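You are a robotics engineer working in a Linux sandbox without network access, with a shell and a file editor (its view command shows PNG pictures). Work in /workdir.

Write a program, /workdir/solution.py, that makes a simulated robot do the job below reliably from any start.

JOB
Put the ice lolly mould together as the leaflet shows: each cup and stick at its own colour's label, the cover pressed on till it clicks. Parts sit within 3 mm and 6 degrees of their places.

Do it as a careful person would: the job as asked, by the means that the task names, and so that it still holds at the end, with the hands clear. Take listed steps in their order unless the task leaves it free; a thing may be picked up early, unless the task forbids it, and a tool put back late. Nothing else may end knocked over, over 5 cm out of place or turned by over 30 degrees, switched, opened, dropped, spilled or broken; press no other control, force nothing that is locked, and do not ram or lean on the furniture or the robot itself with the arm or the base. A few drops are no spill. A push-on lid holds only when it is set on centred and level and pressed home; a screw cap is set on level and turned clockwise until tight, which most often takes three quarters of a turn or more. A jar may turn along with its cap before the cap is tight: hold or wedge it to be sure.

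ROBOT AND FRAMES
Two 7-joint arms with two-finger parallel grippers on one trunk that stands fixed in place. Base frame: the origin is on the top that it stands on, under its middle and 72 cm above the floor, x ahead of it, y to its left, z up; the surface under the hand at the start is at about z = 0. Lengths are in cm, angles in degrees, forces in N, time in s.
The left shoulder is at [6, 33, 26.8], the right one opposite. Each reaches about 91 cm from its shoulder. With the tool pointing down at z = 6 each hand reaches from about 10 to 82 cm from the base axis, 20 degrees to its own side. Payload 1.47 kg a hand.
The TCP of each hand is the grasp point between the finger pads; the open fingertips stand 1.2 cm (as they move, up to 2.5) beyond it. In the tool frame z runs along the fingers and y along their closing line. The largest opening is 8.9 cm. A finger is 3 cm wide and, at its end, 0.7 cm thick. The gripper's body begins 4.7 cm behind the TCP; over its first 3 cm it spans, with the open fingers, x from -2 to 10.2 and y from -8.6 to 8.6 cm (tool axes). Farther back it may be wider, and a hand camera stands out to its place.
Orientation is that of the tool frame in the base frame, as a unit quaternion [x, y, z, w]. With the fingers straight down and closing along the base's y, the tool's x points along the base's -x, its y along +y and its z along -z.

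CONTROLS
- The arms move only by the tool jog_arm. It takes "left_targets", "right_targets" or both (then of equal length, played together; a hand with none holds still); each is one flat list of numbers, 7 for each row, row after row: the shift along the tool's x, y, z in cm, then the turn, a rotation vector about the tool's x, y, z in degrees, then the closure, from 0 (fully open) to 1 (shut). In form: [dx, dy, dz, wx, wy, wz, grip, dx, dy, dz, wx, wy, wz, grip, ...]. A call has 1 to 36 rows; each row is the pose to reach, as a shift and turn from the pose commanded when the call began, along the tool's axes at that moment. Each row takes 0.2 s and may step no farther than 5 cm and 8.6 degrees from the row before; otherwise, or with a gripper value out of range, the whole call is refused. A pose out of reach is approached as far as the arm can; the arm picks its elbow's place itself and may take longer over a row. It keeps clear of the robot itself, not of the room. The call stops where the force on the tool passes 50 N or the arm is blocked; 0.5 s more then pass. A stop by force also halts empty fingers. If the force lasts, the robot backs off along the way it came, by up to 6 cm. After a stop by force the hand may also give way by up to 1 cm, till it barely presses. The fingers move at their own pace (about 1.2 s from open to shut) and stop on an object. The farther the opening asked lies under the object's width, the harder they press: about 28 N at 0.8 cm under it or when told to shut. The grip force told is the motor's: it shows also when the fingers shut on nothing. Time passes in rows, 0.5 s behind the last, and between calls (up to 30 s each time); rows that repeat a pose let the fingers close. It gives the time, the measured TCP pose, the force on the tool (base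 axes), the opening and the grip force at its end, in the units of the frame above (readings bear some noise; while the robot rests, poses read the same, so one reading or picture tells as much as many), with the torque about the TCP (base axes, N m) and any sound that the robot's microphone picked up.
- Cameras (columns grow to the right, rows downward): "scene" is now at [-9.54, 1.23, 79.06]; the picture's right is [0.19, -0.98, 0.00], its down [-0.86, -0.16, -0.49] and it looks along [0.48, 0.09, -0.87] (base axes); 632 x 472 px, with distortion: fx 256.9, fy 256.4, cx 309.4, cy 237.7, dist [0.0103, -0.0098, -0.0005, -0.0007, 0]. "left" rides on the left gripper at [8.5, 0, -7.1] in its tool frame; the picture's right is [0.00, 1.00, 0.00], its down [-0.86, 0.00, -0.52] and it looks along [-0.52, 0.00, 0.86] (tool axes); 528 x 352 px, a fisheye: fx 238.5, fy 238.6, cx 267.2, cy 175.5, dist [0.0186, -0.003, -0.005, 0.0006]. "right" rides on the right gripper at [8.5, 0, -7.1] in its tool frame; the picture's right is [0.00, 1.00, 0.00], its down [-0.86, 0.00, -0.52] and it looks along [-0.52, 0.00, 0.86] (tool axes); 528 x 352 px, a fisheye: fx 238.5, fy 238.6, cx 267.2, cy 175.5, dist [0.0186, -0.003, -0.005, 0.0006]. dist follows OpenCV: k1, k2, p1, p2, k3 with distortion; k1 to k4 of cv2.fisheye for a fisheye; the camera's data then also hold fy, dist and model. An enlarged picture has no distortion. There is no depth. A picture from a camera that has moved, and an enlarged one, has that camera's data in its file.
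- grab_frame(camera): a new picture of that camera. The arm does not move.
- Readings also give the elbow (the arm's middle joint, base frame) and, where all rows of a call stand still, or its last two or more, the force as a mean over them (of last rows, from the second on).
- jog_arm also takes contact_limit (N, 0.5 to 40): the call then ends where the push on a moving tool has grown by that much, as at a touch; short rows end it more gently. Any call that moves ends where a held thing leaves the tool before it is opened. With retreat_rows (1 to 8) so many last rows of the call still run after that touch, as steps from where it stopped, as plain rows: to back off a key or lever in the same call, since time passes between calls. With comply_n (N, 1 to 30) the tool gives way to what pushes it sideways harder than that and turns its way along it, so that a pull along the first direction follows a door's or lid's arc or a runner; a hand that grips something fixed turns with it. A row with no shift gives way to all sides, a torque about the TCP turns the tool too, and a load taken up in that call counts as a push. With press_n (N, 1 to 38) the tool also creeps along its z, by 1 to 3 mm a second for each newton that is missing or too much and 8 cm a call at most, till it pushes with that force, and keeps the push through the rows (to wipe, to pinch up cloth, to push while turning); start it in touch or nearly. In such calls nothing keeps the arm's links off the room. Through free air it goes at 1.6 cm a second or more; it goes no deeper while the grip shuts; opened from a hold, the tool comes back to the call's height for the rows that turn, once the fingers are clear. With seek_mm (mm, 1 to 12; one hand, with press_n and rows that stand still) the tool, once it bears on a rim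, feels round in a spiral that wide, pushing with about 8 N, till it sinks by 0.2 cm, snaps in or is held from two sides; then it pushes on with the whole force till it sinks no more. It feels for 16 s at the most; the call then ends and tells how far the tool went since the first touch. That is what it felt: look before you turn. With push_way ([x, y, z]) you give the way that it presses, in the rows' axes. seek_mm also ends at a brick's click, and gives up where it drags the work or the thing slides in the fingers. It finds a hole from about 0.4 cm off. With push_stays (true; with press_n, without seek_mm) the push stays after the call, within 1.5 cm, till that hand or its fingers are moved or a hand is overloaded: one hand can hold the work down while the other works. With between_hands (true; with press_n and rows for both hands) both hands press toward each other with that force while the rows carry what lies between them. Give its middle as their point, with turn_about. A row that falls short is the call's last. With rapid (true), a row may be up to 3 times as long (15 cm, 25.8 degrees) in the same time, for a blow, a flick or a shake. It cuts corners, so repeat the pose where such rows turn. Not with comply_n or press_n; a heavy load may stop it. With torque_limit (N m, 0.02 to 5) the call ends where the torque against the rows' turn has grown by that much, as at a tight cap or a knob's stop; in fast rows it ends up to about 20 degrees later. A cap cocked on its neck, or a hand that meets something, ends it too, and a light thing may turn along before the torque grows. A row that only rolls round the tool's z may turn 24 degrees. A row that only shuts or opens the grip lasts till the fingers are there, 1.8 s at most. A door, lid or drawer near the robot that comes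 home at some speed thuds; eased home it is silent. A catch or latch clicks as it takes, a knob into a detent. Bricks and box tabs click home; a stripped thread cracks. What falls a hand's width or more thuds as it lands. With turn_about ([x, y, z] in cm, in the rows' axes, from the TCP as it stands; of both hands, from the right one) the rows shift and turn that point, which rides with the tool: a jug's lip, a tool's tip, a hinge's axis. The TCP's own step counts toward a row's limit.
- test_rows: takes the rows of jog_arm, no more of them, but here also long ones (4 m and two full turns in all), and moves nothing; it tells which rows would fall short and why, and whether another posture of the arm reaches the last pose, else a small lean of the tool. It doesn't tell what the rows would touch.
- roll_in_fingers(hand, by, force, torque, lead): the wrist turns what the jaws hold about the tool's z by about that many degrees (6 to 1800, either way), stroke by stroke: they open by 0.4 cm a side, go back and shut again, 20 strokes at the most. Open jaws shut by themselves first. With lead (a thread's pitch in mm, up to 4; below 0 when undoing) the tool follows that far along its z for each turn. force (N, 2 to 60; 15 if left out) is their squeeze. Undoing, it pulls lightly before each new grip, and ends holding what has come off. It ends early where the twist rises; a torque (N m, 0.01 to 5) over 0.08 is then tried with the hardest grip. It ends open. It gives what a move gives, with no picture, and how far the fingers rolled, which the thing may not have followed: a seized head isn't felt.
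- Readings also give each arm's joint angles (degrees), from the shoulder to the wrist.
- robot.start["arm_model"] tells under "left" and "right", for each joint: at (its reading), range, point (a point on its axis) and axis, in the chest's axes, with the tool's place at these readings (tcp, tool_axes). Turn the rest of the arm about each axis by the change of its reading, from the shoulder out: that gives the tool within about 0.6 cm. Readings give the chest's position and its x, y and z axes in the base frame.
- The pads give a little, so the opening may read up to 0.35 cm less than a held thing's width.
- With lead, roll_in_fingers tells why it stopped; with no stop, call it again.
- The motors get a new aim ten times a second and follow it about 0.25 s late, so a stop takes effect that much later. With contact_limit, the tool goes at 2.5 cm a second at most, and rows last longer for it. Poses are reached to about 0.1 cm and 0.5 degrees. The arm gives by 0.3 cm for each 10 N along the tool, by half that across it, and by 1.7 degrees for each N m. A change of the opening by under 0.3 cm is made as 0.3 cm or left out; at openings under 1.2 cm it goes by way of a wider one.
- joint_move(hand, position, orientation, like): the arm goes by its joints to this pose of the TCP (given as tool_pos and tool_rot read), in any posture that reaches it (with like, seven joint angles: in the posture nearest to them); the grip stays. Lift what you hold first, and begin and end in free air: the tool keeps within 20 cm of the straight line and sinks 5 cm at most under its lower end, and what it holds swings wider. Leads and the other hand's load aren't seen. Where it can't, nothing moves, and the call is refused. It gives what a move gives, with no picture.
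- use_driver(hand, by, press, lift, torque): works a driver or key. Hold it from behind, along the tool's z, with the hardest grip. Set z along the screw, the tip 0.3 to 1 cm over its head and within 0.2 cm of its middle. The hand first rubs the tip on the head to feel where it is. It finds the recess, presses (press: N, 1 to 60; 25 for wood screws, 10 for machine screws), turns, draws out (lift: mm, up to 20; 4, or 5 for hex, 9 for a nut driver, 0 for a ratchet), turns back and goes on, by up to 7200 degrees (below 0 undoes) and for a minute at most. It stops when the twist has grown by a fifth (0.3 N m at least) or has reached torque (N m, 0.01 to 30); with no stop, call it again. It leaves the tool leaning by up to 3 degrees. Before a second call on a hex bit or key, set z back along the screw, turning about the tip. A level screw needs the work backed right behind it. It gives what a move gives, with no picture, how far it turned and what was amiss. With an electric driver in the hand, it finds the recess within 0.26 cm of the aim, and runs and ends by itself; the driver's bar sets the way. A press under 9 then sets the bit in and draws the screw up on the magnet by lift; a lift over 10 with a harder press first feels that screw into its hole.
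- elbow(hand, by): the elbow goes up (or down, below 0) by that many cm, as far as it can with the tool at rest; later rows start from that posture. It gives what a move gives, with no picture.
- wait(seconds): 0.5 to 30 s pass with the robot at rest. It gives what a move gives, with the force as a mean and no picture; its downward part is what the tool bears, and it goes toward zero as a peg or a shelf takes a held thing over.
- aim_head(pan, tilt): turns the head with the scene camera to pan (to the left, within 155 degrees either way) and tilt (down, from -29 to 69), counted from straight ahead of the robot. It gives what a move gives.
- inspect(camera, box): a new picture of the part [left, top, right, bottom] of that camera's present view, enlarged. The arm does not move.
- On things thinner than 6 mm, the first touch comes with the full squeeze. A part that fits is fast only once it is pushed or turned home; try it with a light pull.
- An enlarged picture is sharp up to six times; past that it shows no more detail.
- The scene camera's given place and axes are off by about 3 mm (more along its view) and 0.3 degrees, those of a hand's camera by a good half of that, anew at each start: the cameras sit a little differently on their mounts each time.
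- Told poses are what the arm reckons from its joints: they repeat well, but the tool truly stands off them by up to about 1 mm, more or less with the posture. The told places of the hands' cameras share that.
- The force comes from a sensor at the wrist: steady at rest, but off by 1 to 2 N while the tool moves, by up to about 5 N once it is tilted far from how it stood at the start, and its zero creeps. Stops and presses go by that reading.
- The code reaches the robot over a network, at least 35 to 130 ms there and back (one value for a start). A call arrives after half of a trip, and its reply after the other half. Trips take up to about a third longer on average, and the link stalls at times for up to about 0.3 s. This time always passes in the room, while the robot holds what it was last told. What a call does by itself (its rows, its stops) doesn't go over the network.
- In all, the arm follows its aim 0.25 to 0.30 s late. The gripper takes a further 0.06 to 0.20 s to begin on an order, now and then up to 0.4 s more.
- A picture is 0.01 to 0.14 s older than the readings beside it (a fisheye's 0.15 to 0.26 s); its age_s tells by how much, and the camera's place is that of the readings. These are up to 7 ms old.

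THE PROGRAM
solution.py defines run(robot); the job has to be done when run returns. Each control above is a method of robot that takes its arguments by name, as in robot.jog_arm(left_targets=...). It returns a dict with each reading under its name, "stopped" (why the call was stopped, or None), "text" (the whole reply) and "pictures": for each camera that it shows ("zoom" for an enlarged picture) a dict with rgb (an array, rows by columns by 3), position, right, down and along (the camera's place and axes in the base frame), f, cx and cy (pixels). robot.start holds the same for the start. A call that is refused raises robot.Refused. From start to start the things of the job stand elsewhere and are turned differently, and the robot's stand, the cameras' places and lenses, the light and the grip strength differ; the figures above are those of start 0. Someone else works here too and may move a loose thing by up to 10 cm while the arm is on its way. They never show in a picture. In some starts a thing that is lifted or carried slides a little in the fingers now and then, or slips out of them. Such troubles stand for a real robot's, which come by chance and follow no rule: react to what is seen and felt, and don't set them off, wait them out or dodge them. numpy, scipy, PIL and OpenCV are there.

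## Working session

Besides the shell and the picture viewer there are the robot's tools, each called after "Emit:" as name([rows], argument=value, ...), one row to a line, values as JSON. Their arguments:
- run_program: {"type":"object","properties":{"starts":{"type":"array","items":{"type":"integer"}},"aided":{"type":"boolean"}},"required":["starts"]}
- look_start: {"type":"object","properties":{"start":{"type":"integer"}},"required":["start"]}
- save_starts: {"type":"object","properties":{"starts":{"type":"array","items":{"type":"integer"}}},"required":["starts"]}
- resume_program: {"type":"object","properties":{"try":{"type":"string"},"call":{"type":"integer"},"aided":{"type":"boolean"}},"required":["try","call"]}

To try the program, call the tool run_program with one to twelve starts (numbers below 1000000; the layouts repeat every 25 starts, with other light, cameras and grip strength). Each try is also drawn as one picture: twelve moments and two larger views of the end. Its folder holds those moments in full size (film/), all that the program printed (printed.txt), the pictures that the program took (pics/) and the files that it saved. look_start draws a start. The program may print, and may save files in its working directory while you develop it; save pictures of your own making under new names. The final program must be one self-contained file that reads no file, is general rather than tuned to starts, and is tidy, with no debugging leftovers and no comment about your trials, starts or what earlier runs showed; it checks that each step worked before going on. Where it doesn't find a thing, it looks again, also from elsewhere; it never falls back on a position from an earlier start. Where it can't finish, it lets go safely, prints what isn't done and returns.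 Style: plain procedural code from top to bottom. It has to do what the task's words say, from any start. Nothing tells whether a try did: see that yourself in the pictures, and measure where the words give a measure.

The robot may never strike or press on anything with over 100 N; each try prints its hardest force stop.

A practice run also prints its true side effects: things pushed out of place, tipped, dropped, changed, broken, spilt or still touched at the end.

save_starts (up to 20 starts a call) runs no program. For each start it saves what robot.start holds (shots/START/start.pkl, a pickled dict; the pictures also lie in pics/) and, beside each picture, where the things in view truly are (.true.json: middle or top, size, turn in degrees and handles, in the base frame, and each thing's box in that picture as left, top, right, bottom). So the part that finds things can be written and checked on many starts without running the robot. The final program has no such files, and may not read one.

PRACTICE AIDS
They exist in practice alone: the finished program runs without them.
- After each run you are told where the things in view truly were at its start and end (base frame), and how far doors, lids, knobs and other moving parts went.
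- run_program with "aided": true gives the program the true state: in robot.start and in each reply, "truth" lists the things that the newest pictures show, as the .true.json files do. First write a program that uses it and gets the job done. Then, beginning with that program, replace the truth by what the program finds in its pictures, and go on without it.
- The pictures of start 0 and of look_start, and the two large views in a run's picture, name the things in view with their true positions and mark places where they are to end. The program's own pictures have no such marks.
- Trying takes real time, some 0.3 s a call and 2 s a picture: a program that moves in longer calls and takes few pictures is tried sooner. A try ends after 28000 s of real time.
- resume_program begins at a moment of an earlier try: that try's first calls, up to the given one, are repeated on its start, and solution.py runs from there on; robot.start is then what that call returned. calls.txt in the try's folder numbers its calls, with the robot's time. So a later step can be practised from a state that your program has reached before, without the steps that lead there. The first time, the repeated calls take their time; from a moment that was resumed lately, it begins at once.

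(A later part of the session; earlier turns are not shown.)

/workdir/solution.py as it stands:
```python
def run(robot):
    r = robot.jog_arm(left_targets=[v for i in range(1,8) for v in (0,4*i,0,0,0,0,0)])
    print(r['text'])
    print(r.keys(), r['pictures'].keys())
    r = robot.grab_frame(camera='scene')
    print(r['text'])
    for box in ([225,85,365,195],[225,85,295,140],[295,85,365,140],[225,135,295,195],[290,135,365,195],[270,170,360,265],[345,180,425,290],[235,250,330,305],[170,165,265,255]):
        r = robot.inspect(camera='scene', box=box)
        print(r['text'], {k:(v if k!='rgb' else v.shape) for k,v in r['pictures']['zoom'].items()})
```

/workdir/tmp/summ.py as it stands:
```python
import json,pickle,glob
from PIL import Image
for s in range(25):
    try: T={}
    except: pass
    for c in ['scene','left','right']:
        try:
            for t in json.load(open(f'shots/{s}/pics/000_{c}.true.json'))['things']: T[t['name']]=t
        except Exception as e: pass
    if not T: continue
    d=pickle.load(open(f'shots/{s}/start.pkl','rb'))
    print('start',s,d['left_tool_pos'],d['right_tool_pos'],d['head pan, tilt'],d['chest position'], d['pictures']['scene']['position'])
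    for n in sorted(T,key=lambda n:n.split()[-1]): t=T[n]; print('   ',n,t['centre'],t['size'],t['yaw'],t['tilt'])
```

```bash
cd /workdir; ls -R runs/004_start0; cat runs/004_start0/calls.txt; head -c 2500 runs/004_start0/printed.txt
```

```text
runs/004_start0:
calls.txt
film
film.png
pics
printed.txt
solution.py

runs/004_start0/film:
00_0s.png
01_0s.png
02_0s.png
03_3s.png
04_3s.png
05_3s.png
06_3s.png
07_3s.png
08_3s.png
09_3s.png
10_3s.png
11_3s.png

runs/004_start0/pics:
000_left.json
000_left.png
000_right.json
000_right.png
000_scene.json
000_scene.png
002_scene.json
002_scene.png
003_zoom.json
003_zoom.png
004_zoom.json
004_zoom.png
005_zoom.json
005_zoom.png
006_zoom.json
006_zoom.png
007_zoom.json
007_zoom.png
008_zoom.json
008_zoom.png
009_zoom.json
009_zoom.png
010_zoom.json
010_zoom.png
011_zoom.json
011_zoom.png
1 2.8 s jog_arm
2 2.8 s grab_frame
3 3.0 s inspect
4 3.0 s inspect
5 3.0 s inspect
6 3.1 s inspect
7 3.1 s inspect
8 3.2 s inspect
9 3.2 s inspect
10 3.3 s inspect
11 3.4 s inspect
time_s: 2.8
left_tool_pos: [37.25, 39.9, 33.3]
left_tool_rot: [0.0, 1.0, -0.001, 0.0]
left_wrist_force: [-0.3, 0.3, 0.3]
left_torque: [-0.05, -0.05, 0.0]
left_grip_width: 8.9
left_gripper_force: 0.1
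left_joint angles: [46.5, -44.8, -39.1, 126.5, -26.3, 90.9, -164.0]
left_elbow: [-3.81, 48.1, 50.49]
right_tool_pos: [39.16, -24.57, 30.06]
right_tool_rot: [-0.001, 1.0, -0.001, 0.001]
right_wrist_force: [0.1, 0.0, 0.0]
right_torque: [-0.01, 0.01, 0.0]
right_grip_width: 8.9
right_gripper_force: 0.1
right_joint angles: [19.4, -26.9, -4.1, 130.5, -2.0, 76.2, -163.9]
right_elbow: [-1.98, -36.2, 55.3]
left joints allow a turn about the tool's z of: [60.0, -360.0]
chest position: [0.01, -0.01, 26.82]
chest axes: [[1.0, 0.0, 0.0], [0.0, 1.0, 0.0], [0.0, 0.0, 1.0]]
head pan, tilt: [10.7, 60.8]
dict_keys(['stopped', 'text', 'time_s', 'left_tool_pos', 'left_tool_rot', 'left_wrist_force', 'left_torque', 'left_grip_width', 'left_gripper_force', 'left_joint angles', 'left_elbow', 'right_tool_pos', 'right_tool_rot', 'right_wrist_force', 'right_torque', 'right_grip_width', 'right_gripper_force', 'right_joint angles', 'right_elbow', "left joints allow a turn about the tool's z of", 'chest position', 'chest axes', 'head pan, tilt', 'truth', 'pictures']) dict_keys([])
taken
4.30 times; it has an f, cx and cy of its own {'position': array([-9.54,  1.23, 79.06]), 'right': array([ 0.1858, -0.9826,  0.    ]), 'down': array([-0.8578, -0.1622, -0.4877]), 'along': array([ 0.4792,  0.0906, -0.873 ]), 'f': 1104.2, 'cx': 377.4, 'cy': 655.7, 'age_s': 0.015, 'rgb': (472, 632, 3)}
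8.61 times; it has an f, cx and cy of its own {'position': array([-9.54,  1.23, 79.06]), 'right': array([ 0.1858, -0.9826,  0.    ]), 'down': array([-0.8578, -0.1622, -0.4877]), 'along': array([ 0.4792,  0.0906, -0.873 ]), 'f': 2212.0, 'cx': 739.5, 'cy': 1312.8, 'age_s': 0.032, 'rgb': (472, 632, 3)}
8.61 times; it has an f, cx and cy of its own {'position': array([-9.54,  1.23, 79.06]), 'right': array([ 0.1858, -0.9826,  0.    ]), 'down': array([-0.8578, -0.1622, -0.4877]), 'along': array([ 0.4792,  0.0906, -0.873 ]), 'f': 2212.0, 'cx': 138.6, 'cy': 1313.5, 'age_s': 0.015, 'rgb': (472, 632, 3)}
7.87 times; it has an f, cx and cy of its own {'position': array([-9.54,  1.23, 79.06]), 'right': array([ 0.1858, -0.9826,  0.    ]), 'down': array([-0.8578, -0.1622, -0.4877]), 'along': array([ 0.4792,  0.0906, -0.873 ]), 'f': 2020.7, 'cx': 703.6, 'cy': 807.9, 'age_s': 0.032, 'rgb': (472, 632, 3)}
7.88 times; it has an f, 
```

View /workdir/runs/004_start0/film.png

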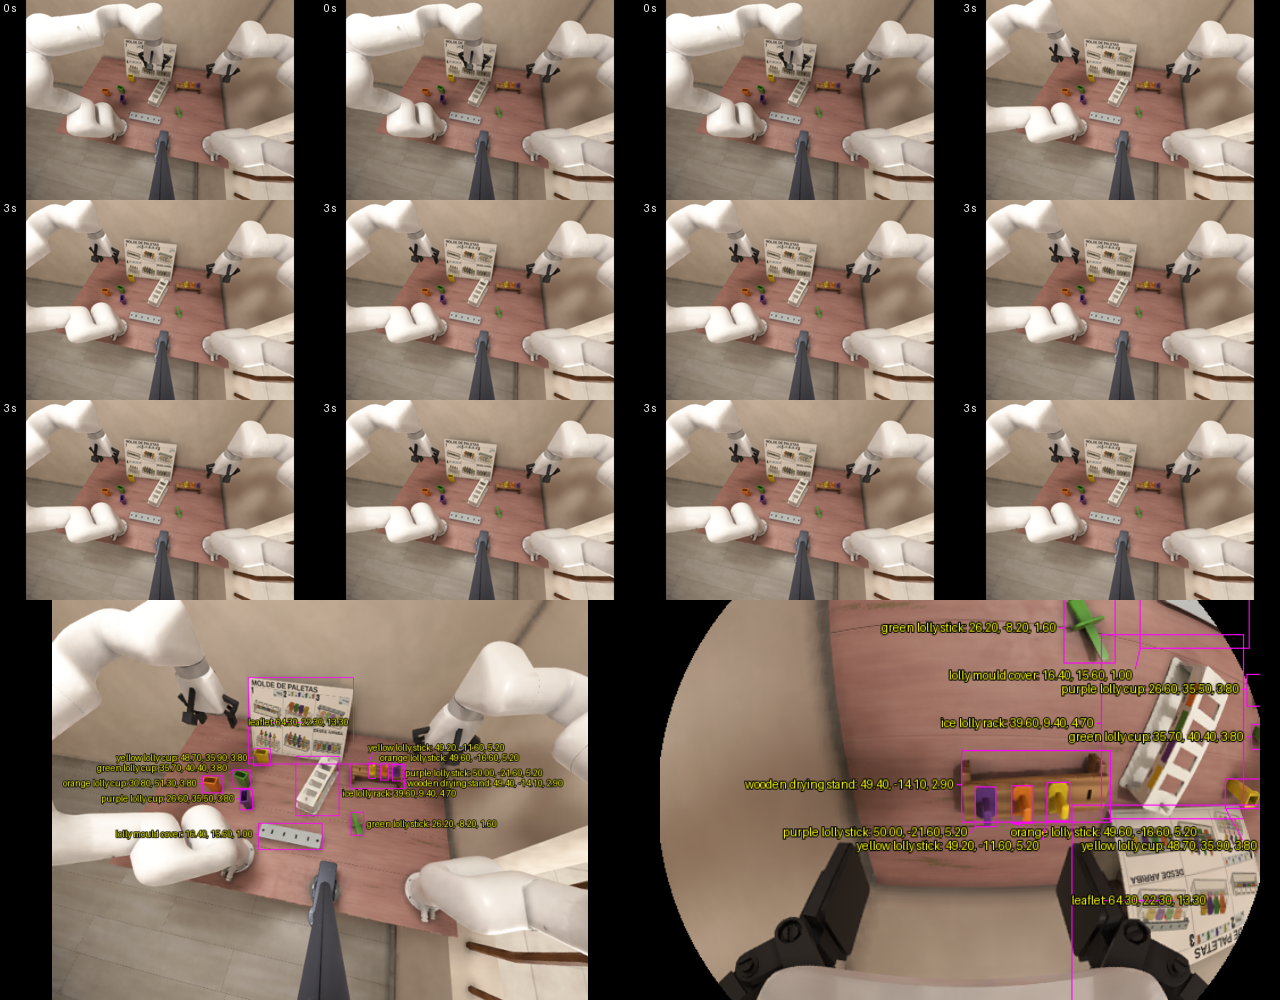

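```bash
cd /workdir; cat > tmp/m.py <<'E'
import sys,cv2,numpy as np
out=sys.argv[1]; n=int(sys.argv[2]); fs=sys.argv[3:]
ims=[cv2.imread(f) for f in fs]
h=max(i.shape[0] for i in ims); w=max(i.shape[1] for i in ims)
o=[]
for f,i in zip(fs,ims):
    c=np.zeros((h,w,3),np.uint8); c[:i.shape[0],:i.shape[1]]=i
    cv2.putText(c,f.split('/')[-1][:-4],(3,14),0,0.5,(255,255,0),1); o.append(c)
while len(o)%n: o.append(o[0]*0)
cv2.imwrite(out,np.vstack([np.hstack(o[i:i+n]) for i in range(0,len(o),n)]))
E
P=runs/004_start0/pics; python3 tmp/m.py tmp/a.png 2 $P/00[4-7]_zoom.png; python3 tmp/m.py tmp/b.png 2 $P/00[89]_zoom.png $P/01[01]_zoom.png
```

```text
(no output)
```

View /workdir/tmp/a.png

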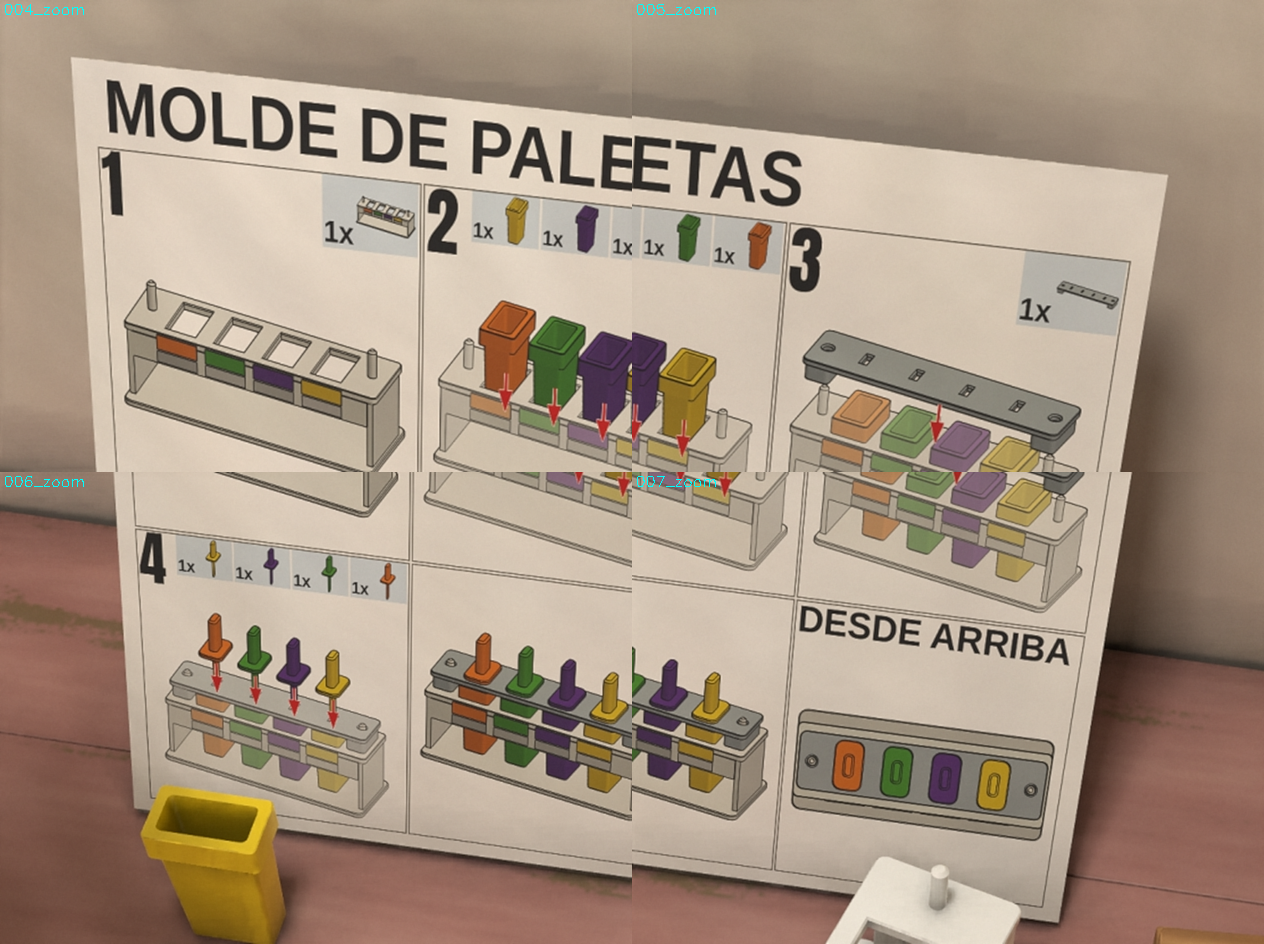

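View /workdir/tmp/b.png

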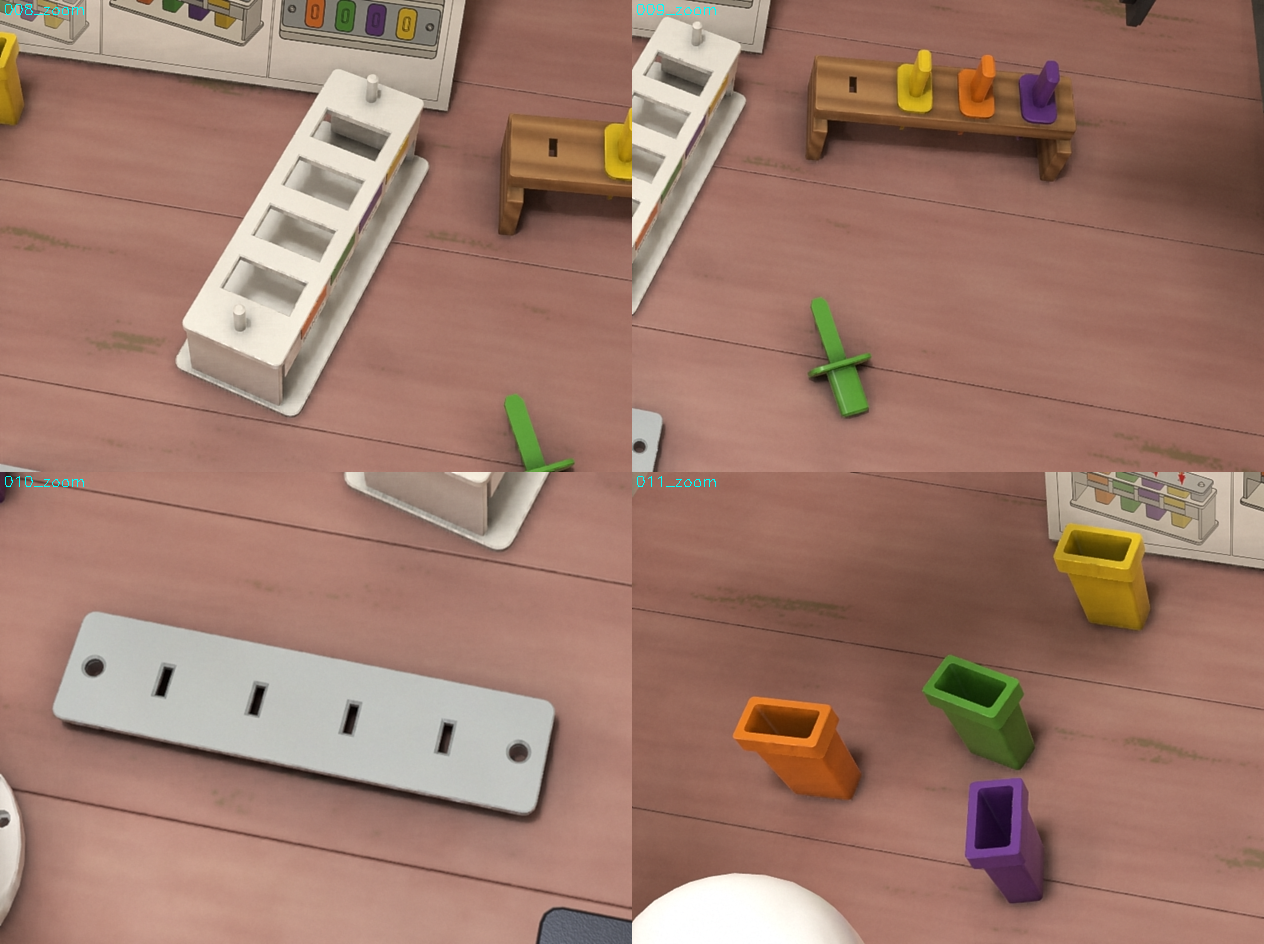

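```bash
cd /workdir
cat > tmp/xlib.py <<'E'
import numpy as np, cv2, pickle
from scipy.spatial.transform import Rotation as Rot
S = {}
def note(r):
    S['r'] = r
    return r
def pose(h):
    r = S['r']
    return np.array(r[h+'_tool_pos'], float), Rot.from_quat(r[h+'_tool_rot']).as_matrix()
def down(yaw, tilt=0):
    # yaw: direction the camera looks to (base); tilt: fingers lean towards that direction
    return Rot.from_euler('z', yaw, degrees=True).as_matrix() @ Rot.from_euler('y', -tilt, degrees=True).as_matrix() @ np.diag([-1., 1, -1])
def move(robot, h, p, R, grip, step=4.0, turn=8.0, hold=0, **kw):
    p0, R0 = S.get('cmd'+h) or pose(h)
    d = R0.T @ (np.array(p, float) - p0); w = Rot.from_matrix(R0.T @ R).as_rotvec(degrees=True)
    n = int(max(1, np.ceil(np.linalg.norm(d)/step), np.ceil(np.linalg.norm(w)/turn)))
    rows = [[*(d*i/n), *(w*i/n), grip] for i in range(1, n+1)] + [[*d, *w, grip]]*hold
    r = note(robot.jog_arm(**{h+'_targets': [float(v) for row in rows for v in row]}, **kw))
    S['cmd'+h] = (np.array(p, float), R) if not r['stopped'] else None
    q, Q = pose(h)
    print('move', h, np.round(p, 2), 'err', np.round(q-p, 2), np.round(Rot.from_matrix(Q@R.T).as_rotvec(degrees=True), 2), 'F', r[h+'_wrist_force'], 'w', r[h+'_grip_width'], r[h+'_gripper_force'], r['stopped'], r[h+'_joint angles'], 't', r['time_s'])
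    return r
CAMP = np.array([8.5, 0, -7.1]); CAMZ = np.array([-.52, 0, .855])
def view(robot, h, target, yaw, tilt, dist, grip=0, half=(60, 40), up=0):
    R = down(yaw, tilt)
    a = np.radians(31.2 - up)
    p = np.array(target) - R @ np.array([-np.sin(a), 0, np.cos(a)])*dist - R @ CAMP
    move(robot, h, p, R, grip)
    v = 175.5 - 238.5*np.radians(up)
    r = robot.inspect(camera=h, box=[267-half[0], int(v-half[1]), 267+half[0], int(v+half[1])])
    print(r['text'])
    return r
def truth(r):
    return {t['name']: t for t in r['truth']} if isinstance(r['truth'], list) else r['truth']
E
cat tmp/xlib.py > solution.py; cat >> solution.py <<'E'
def run(robot):
    note(robot.start)
    print(str(robot.start['truth'])[:600])
    rack=[39.6,9.4,5]
    for yaw,tilt in ((75,-31),(75,0),(75,25),(30,0),(-15,10),(-15,-31),(-60,0),(-105,10)):
        view(robot,'left',rack,yaw,tilt,33,half=(114,76),up=0)
    move(robot,'left',[35,20,32],down(-30),0)
    cup=[35.7,40.4,5]
    for yaw,tilt in ((78,-31),(78,0),(78,25),(-12,25),(-12,0)):
        view(robot,'left',cup,yaw,tilt,26,half=(66,44))
    cov=[16.4,15.6,1]
    move(robot,'left',[35,20,32],down(-30),0)
    st=[26.2,-8.2,1.6]
    for yaw,tilt in ((28,-31),(28,0),(118,0),(118,30),(73,10)):
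        view(robot,'right',st,yaw,tilt,24,half=(66,44))
    for yaw,tilt in ((5,-31),(5,0),(5,30),(5,45),(50,10),(95,0),(95,30)):
        view(robot,'right',[49.4,-14.1,5],yaw,tilt,28,half=(105,70))
E
```

```text
(no output)
```

Emit:
run_program(starts=[0], aided=true)

```text
start 0: the program ran to its end; ended at 53 s after 52 calls; force stops 0; side effects: pressed on hall twig bars with the arm or base; picture: runs/005_start0/film.png
truly, at the start (base frame, cm): ice lolly rack middle [39.6, 9.4, 4.7], turned -15.0 degrees; orange lolly cup middle [30.8, 51.3, 3.8], turned 3.0 degrees; orange lolly stick middle [49.6, -16.6, 5.2], turned -85.0 degrees; green lolly cup middle [35.7, 40.4, 3.8], turned 168.0 degrees; green lolly stick middle [26.2, -8.2, 1.6], turned 28.0 degrees; purple lolly cup middle [26.6, 35.5, 3.8], turned 107.0 degrees; purple lolly stick middle [50.0, -21.6, 5.2], turned -85.0 degrees; yellow lolly cup middle [48.7, 35.9, 3.8], turned 180.0 degrees; yellow lolly stick middle [49.2, -11.6, 5.2], turned -85.0 degrees; lolly mould cover middle [16.4, 15.6, 1.0], turned 89.0 degrees; wooden drying stand middle [49.4, -14.1, 2.9], turned -85.0 degrees; leaflet middle [64.3, 22.3, 13.3], turned -89.0 degrees
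truly, at the end (base frame, cm): ice lolly rack middle [39.6, 9.4, 4.7], turned -15.0 degrees; orange lolly cup middle [30.8, 51.3, 3.8], turned 3.0 degrees; orange lolly stick middle [49.6, -16.6, 5.2], turned -85.0 degrees; green lolly cup middle [35.7, 40.4, 3.8], turned 168.0 degrees; green lolly stick middle [26.2, -8.2, 1.6], turned 28.0 degrees; purple lolly cup middle [26.6, 35.5, 3.8], turned 107.0 degrees; purple lolly stick middle [50.0, -21.6, 5.2], turned -85.0 degrees; yellow lolly cup middle [48.7, 35.9, 3.8], turned 180.0 degrees; yellow lolly stick middle [49.2, -11.6, 5.2], turned -85.0 degrees; lolly mould cover middle [16.4, 15.6, 1.0], turned 89.0 degrees; wooden drying stand middle [49.4, -14.1, 2.9], turned -85.0 degrees; leaflet middle [64.3, 22.3, 13.3], turned -89.0 degrees
.4
3.86 times; it has an f, cx and cy of its own
move right [ 24.39 -14.13  14.14] err [-0.21  3.61  0.94] [ -9.01   4.73 -26.66] F [-0.3, -0.1, -0.5] w 8.9 0.0 stopped in row 2 (right hand): the arm was blocked (forearm on something outside); the commanded pose is now the measured one [49.9, -30.6, 1.4, 158.5, 0.5, 52.3, -175.5] t 39.2
3.86 times; it has an f, cx and cy of its own
move right [ 52.92 -13.79  22.54] err [-28.83   4.53  -7.48] [ 13.29 -28.67  40.51] F [-0.2, 0.0, -0.1] w 8.9 0.1 stopped in row 1 (right hand): the arm was blocked (forearm on something outside); the commanded pose is now the measured one [50.9, -28.3, 2.1, 157.0, 0.8, 51.5, -174.2] t 40.9
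2.29 times; it has an f, cx and cy of its own
move right [ 43.42 -14.62  21.85] err [ 0.06 -0.08 -0.11] [ 0.21  0.47 -0.19] F [-0.3, 0.0, -0.4] w 8.9 0.0 None [34.8, -9.1, -8.6, 128.5, -1.1, 60.8, -157.9] t 42.8
2.29 times; it has an f, cx and cy of its own
move right [ 35.83 -15.29  16.59] err [-0.06 -0.   -0.01] [ 0.06  0.07 -0.35] F [-0.5, 0.1, -0.1] w 8.9 0.1 None [26.6, -35.9, 9.0, 169.2, -25.2, 22.1, -128.1] t 44.3
2.29 times; it has an f, cx and cy of its own
move right [ 33.3  -15.51  12.67] err [2.58 0.04 3.9 ] [-1.38 15.15 -0.54] F [-0.3, 0.1, -0.2] w 8.9 0.0 stopped in row 1 (right hand): the arm was blocked (forearm on something outside); the commanded pose is now the measured one [35.9, -35.0, -2.7, 168.0, -38.5, 25.3, -119.1] t 46.7
2.29 times; it has an f, cx and cy of its own
move right [ 43.72 -20.87  20.55] err [-7.11  4.73 -3.66] [  7.98 -16.49 -40.66] F [-0.2, 0.0, -0.1] w 8.9 0.1 stopped in row 3 (right hand): the arm was blocked (forearm on something outside); the commanded pose is now the measured one [33.6, -34.8, -2.7, 167.3, -31.5, 24.9, -131.9] t 48.8
2.29 times; it has an f, cx and cy of its own
move right [ 49.92 -20.08  21.85] err [-11.96   3.36  -4.64] [ 20.84 -18.25 -75.91] F [-0.4, 0.2, 0.2] w 8.9 0.0 stopped in row 3 (right hand): the arm was blocked (forearm on something outside); the commanded pose is now the measured one [33.1, -32.7, -5.2, 165.0, -25.3, 25.1, -148.7] t 50.7
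2.29 times; it has an f, cx and cy of its own
move right [ 50.59 -27.67  16.59] err [-11.64   9.91   0.41] [ -6.19  -0.17 -71.73] F [-0.2, -0.2, -0.2] w 8.9 0.1 stopped in row 3 (right hand): the arm was blocked (forearm on something outside); the commanded pose is now the measured one [31.7, -31.9, -8.0, 165.5, -19.6, 22.1, -163.4] t 52.9
2.29 times; it has an f, cx and cy of its own
```

```bash
cd /workdir; grep -v "times;" runs/005_start0/printed.txt | cut -c1-330; ls runs/005_start0/pics | grep png | tr '\n' ' '; cat runs/005_start0/pics/002_zoom.json
```

```text
[{'name': 'ice lolly rack', 'centre': [39.6, 9.4, 4.7], 'size': [24.0, 9.6, 9.4], 'yaw': -15.0, 'tilt': 0, 'foot_top_z': [0.0, 9.4]}, {'name': 'orange lolly cup', 'centre': [30.8, 51.3, 3.8], 'size': [3.3, 5.5, 7.6], 'yaw': 3.0, 'tilt': 0, 'foot_top_z': [0.0, 7.6]}, {'name': 'orange lolly stick', 'centre': [49.6, -16.6, 5.2], 's
move left [40.51 12.79 27.54] err [ 0.    0.06 -0.01] [0.04 0.32 0.08] F [-0.7, 0.2, -0.2] w 8.9 0.0 None [48.0, -19.5, -30.3, 131.1, 23.4, 65.8, -95.5] t 2.8
move left [37.38  1.1  26.13] err [-0.01  0.    0.  ] [ 0.07 -0.09  0.21] F [-0.4, 0.1, 0.3] w 8.9 0.1 None [52.7, -5.5, -6.9, 117.4, -0.8, 68.0, -58.6] t 4.3
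move left [35.27 -6.75 20.52] err [-0.02  0.01 -0.01] [ 0.04 -0.14 -0.18] F [-0.2, -0.3, 0.0] w 8.9 0.1 None [61.5, 19.9, 0.3, 94.7, -17.2, 84.4, -38.7] t 5.8
move left [32.16  5.1  26.13] err [-0.05  0.07 -0.04] [-0.14  0.08  0.13] F [-0.5, 0.2, 0.1] w 8.9 0.1 None [57.6, -18.5, -9.7, 130.0, -3.1, 68.2, -100.3] t 7.8
move left [27.88 12.54 24.31] err [-0.01  0.01 -0.03] [ 0.08  0.03 -0.34] F [-0.3, 0.0, 0.0] w 8.9 0.3 None [61.8, -44.0, -12.6, 152.3, -16.5, 63.8, -136.9] t 9.7
move left [42.99  8.49 27.54] err [ 0.06  0.05 -0.02] [-0.01  0.13 -0.14] F [-0.2, -0.1, 0.3] w 8.9 0.1 None [55.8, 23.2, -34.4, 82.4, 16.3, 109.4, -174.1] t 11.5
move left [35.3  16.84 26.13] err [-0.04  0.09  0.01] [-0.16 -0.04  0.1 ] F [-0.6, -0.1, -0.4] w 8.9 0.1 None [-63.4, 72.1, 126.7, 132.3, -51.4, 102.2, -160.6] t 15.6
move left [42.74 21.12 24.31] err [-3.13 -1.75  0.82] [ 3.89  0.68 18.23] F [-0.3, 0.3, 0.3] w 8.9 0.1 None [-25.2, 117.9, 152.1, 125.6, -78.4, 148.9, -175.5] t 17.0
move left [35 20 32] err [-2.19 -4.66  0.67] [ 4.28  0.4  18.27] F [-0.3, -0.1, -0.4] w 8.9 0.0 None [-36.3, 82.6, 137.4, 118.7, -53.4, 129.2, -93.6] t 19.8
move left [36.44 43.86 20.54] err [-10.    -4.69   2.48] [ 4.08  0.71 18.5 ] F [-0.7, 0.4, 0.1] w 8.9 0.1 None [-130.9, 102.1, 126.5, 149.8, -38.4, 104.1, -52.4] t 23.2
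move left [34.67 35.54 20.14] err [-7.27 -4.76  1.89] [ 4.42  0.76 18.24] F [0.0, -0.3, 0.0] w 8.9 0.1 None [-114.0, 71.3, 141.9, 155.1, -37.3, 95.5, -32.9] t 24.8
move left [33.43 29.74 16.62] err [-5.48 -4.61  1.43] [ 4.47  0.44 18.43] F [0.1, -0.5, 0.1] w 8.9 0.0 None [-98.0, 35.2, 141.8, 149.5, -34.2, 89.3, -20.0] t 26.2
move left [25.04 42.67 16.62] err [ -2.09 -13.55   1.86] [ 4.1  -1.63 70.72] F [0.4, -0.3, 0.0] w 8.9 0.0 None [-118.5, 63.7, 169.9, 169.4, -32.4, 90.7, -59.2] t 28.6
move left [30.84 41.43 20.14] err [-4.74 -7.43  2.14] [ 4.56 -1.09 70.94] F [-0.1, -0.6, -0.3] w 8.9 0.1 None [-132.1, 69.4, 148.4, 157.5, -31.7, 92.6, -84.7] t 30.5
move left [35 20 32] err [12.99 10.07  1.5 ] [ 4.78 -1.53 70.86] F [-0.5, 0.1, 0.0] w 8.9 0.1 None [-99.1, 24.5, 119.4, 108.4, -24.7, 87.8, -114.1] t 32.7
move right [29.33 -6.54 15.14] err [ 0.01 -0.   -0.04] [-0.06 -0.05 -0.11] F [0.5, 0.2, -0.8] w 8.9 0.0 None [34.4, 7.8, 9.2, 120.5, 6.9, 81.9, -166.8] t 34.7
move right [ 22.73 -10.05  15.03] err [-0.02  0.01 -0.06] [0.   0.   0.02] F [-0.2, 0.1, -0.2] w 8.9 0.0 None [39.8, -32.9, 14.4, 159.5, 9.8, 53.0, -162.0] t 36.1
move right [ 28.05 -11.67  15.03] err [-4.01  1.21  0.08] [ -0.23  -0.15 -71.69] F [0.0, 0.1, -0.5] w 8.9 0.0 stopped in row 4 (right hand): the arm was blocked (forearm on something outside); the commanded pose is now the measured one [49.7, -30.8, 1.8, 158.5, 1.0, 52.4, -175.7] t 37.5
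move right [ 30.95 -17.14  11.26] err [-6.82  6.64  3.82] [-32.01   4.13 -70.  ] F [-0.1, 0.0, -0.3] w 8.9 0.0 stopped in row 2 (right hand): the arm was blocked (forearm on something outside); the commanded pose is now the measured one [49.8, -30.7, 1.5, 158.5, 0.7, 52.3, -175.6] t 38.4
move right [ 24.39 -14.13  14.14] err [-0.21  3.61  0.94] [ -9.01   4.73 -26.66] F [-0.3, -0.1, -0.5] w 8.9 0.0 stopped in row 2 (right hand): the arm was blocked (forearm on something outside); the commanded pose is now the measured one [49.9, -30.6, 1.4, 158.5, 0.5, 52.3, -175.5] t 39.2
move right [ 52.92 -13.79  22.54] err [-28.83   4.53  -7.48] [ 13.29 -28.67  40.51] F [-0.2, 0.0, -0.1] w 8.9 0.1 stopped in row 1 (right hand): the arm was blocked (forearm on something outside); the commanded pose is now the measured one [50.9, -28.3, 2.1, 157.0, 0.8, 51.5, -174.2] t 40.9
move right [ 43.42 -14.62  21.85] err [ 0.06 -0.08 -0.11] [ 0.21  0.47 -0.19] F [-0.3, 0.0, -0.4] w 8.9 0.0 None [34.8, -9.1, -8.6, 128.5, -1.1, 60.8, -157.9] t 42.8
move right [ 35.83 -15.29  16.59] err [-0.06 -0.   -0.01] [ 0.06  0.07 -0.35] F [-0.5, 0.1, -0.1] w 8.9 0.1 None [26.6, -35.9, 9.0, 169.2, -25.2, 22.1, -128.1] t 44.3
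move right [ 33.3  -15.51  12.67] err [2.58 0.04 3.9 ] [-1.38 15.15 -0.54] F [-0.3, 0.1, -0.2] w 8.9 0.0 stopped in row 1 (right hand): the arm was blocked (forearm on something outside); the commanded pose is now the measured one [35.9, -35.0, -2.7, 168.0, -38.5, 25.3, -119.1] t 46.7
move right [ 43.72 -20.87  20.55] err [-7.11  4.73 -3.66] [  7.98 -16.49 -40.66] F [-0.2, 0.0, -0.1] w 8.9 0.1 stopped in row 3 (right hand): the arm was blocked (forearm on something outside); the commanded pose is now the measured one [33.6, -34.8, -2.7, 167.3, -31.5, 24.9, -131.9] t 48.8
move right [ 49.92 -20.08  21.85] err [-11.96   3.36  -4.64] [ 20.84 -18.25 -75.91] F [-0.4, 0.2, 0.2] w 8.9 0.0 stopped in row 3 (right hand): the arm was blocked (forearm on something outside); the commanded pose is now the measured one [33.1, -32.7, -5.2, 165.0, -25.3, 25.1, -148.7] t 50.7
move right [ 50.59 -27.67  16.59] err [-11.64   9.91   0.41] [ -6.19  -0.17 -71.73] F [-0.2, -0.2, -0.2] w 8.9 0.1 stopped in row 3 (right hand): the arm was blocked (forearm on something outside); the commanded pose is now the measured one [31.7, -31.9, -8.0, 165.5, -19.6, 22.1, -163.4] t 52.9
000_left.png 000_right.png 000_scene.png 002_zoom.png 004_zoom.png 007_zoom.png 009_zoom.png 011_zoom.png 014_zoom.png 016_zoom.png 019_zoom.png 023_zoom.png 025_zoom.png 027_zoom.png 030_zoom.png 032_zoom.png 036_zoom.png 038_zoom.png 040_zoom.png 042_zoom.png 044_zoom.png 047_zoom.png 049_zoom.png 051_zoom.png 054_zoom.png 056_zoom.png 058_zoom.png 061_zoom.png {"position": [39.72, 9.34, 37.99], "right": [-0.966, 0.2584, 0.0058], "down": [0.2584, 0.966, 0.0038], "along": [-0.0047, 0.0052, -1.0], "f": 493.4, "cx": 264.4, "cy": 265.0, "age_s": 0.204}
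```

View /workdir/runs/005_start0/film.png

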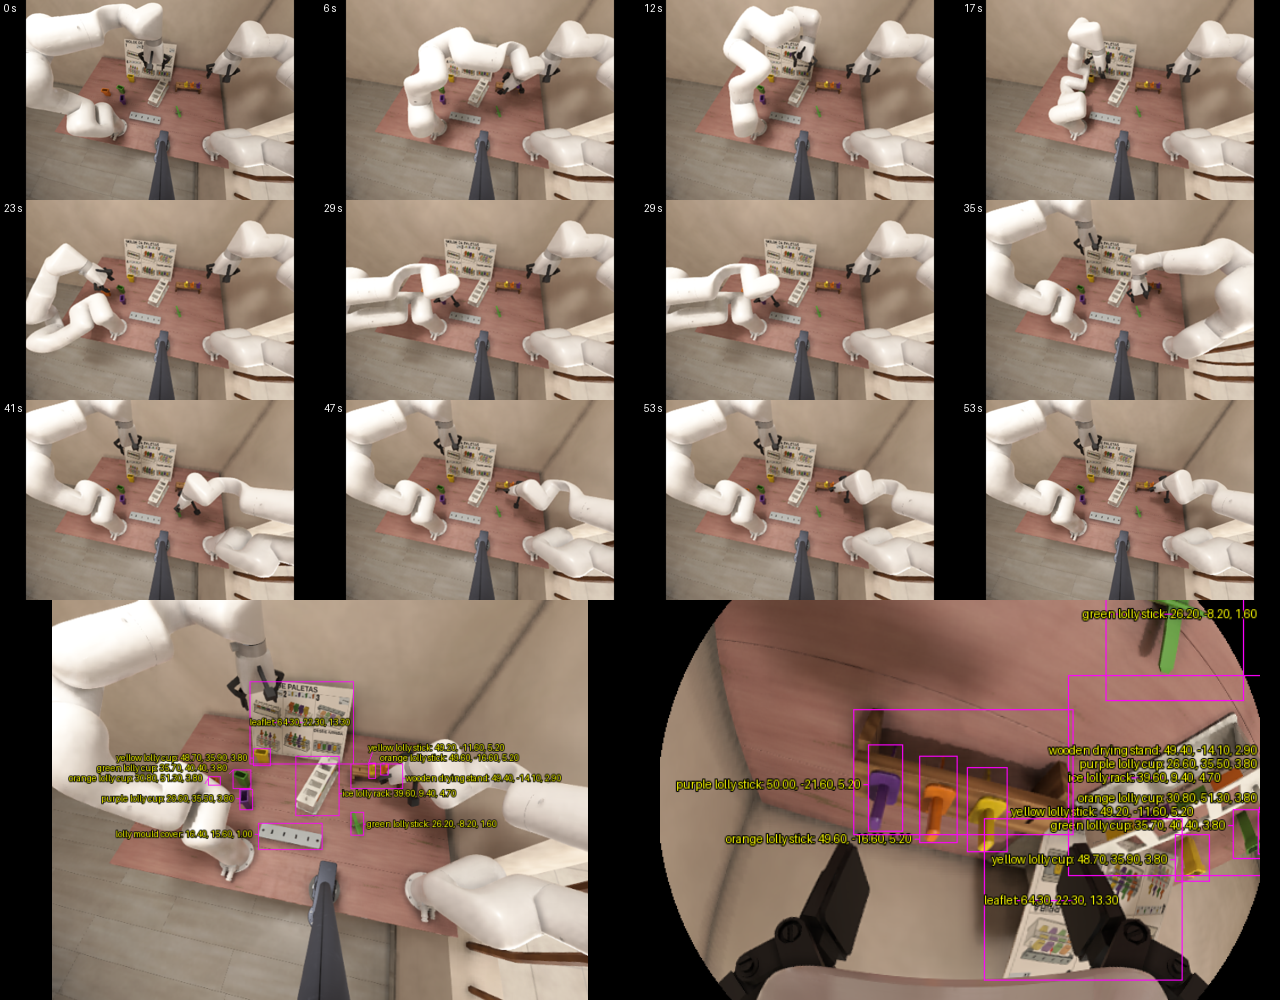

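```bash
cd /workdir; P=runs/005_start0/pics; python3 tmp/m.py tmp/a.png 3 $P/{002,004,007,009,011,014,036,038,049,051,047,054}_zoom.png
cat tmp/xlib.py > solution.py; cat >> solution.py <<'E'
def run(robot):
    note(robot.start)
    for pan,tilt in ((-60,55),(-110,50),(-110,10),(-150,30),(-60,0),(60,30),(130,30),(0,15)):
        r=robot.aim_head(pan=pan,tilt=tilt)
        print(r['pictures'].keys())
        if 'scene' not in r['pictures']: robot.grab_frame(camera='scene')
E
```

```text
(no output)
```

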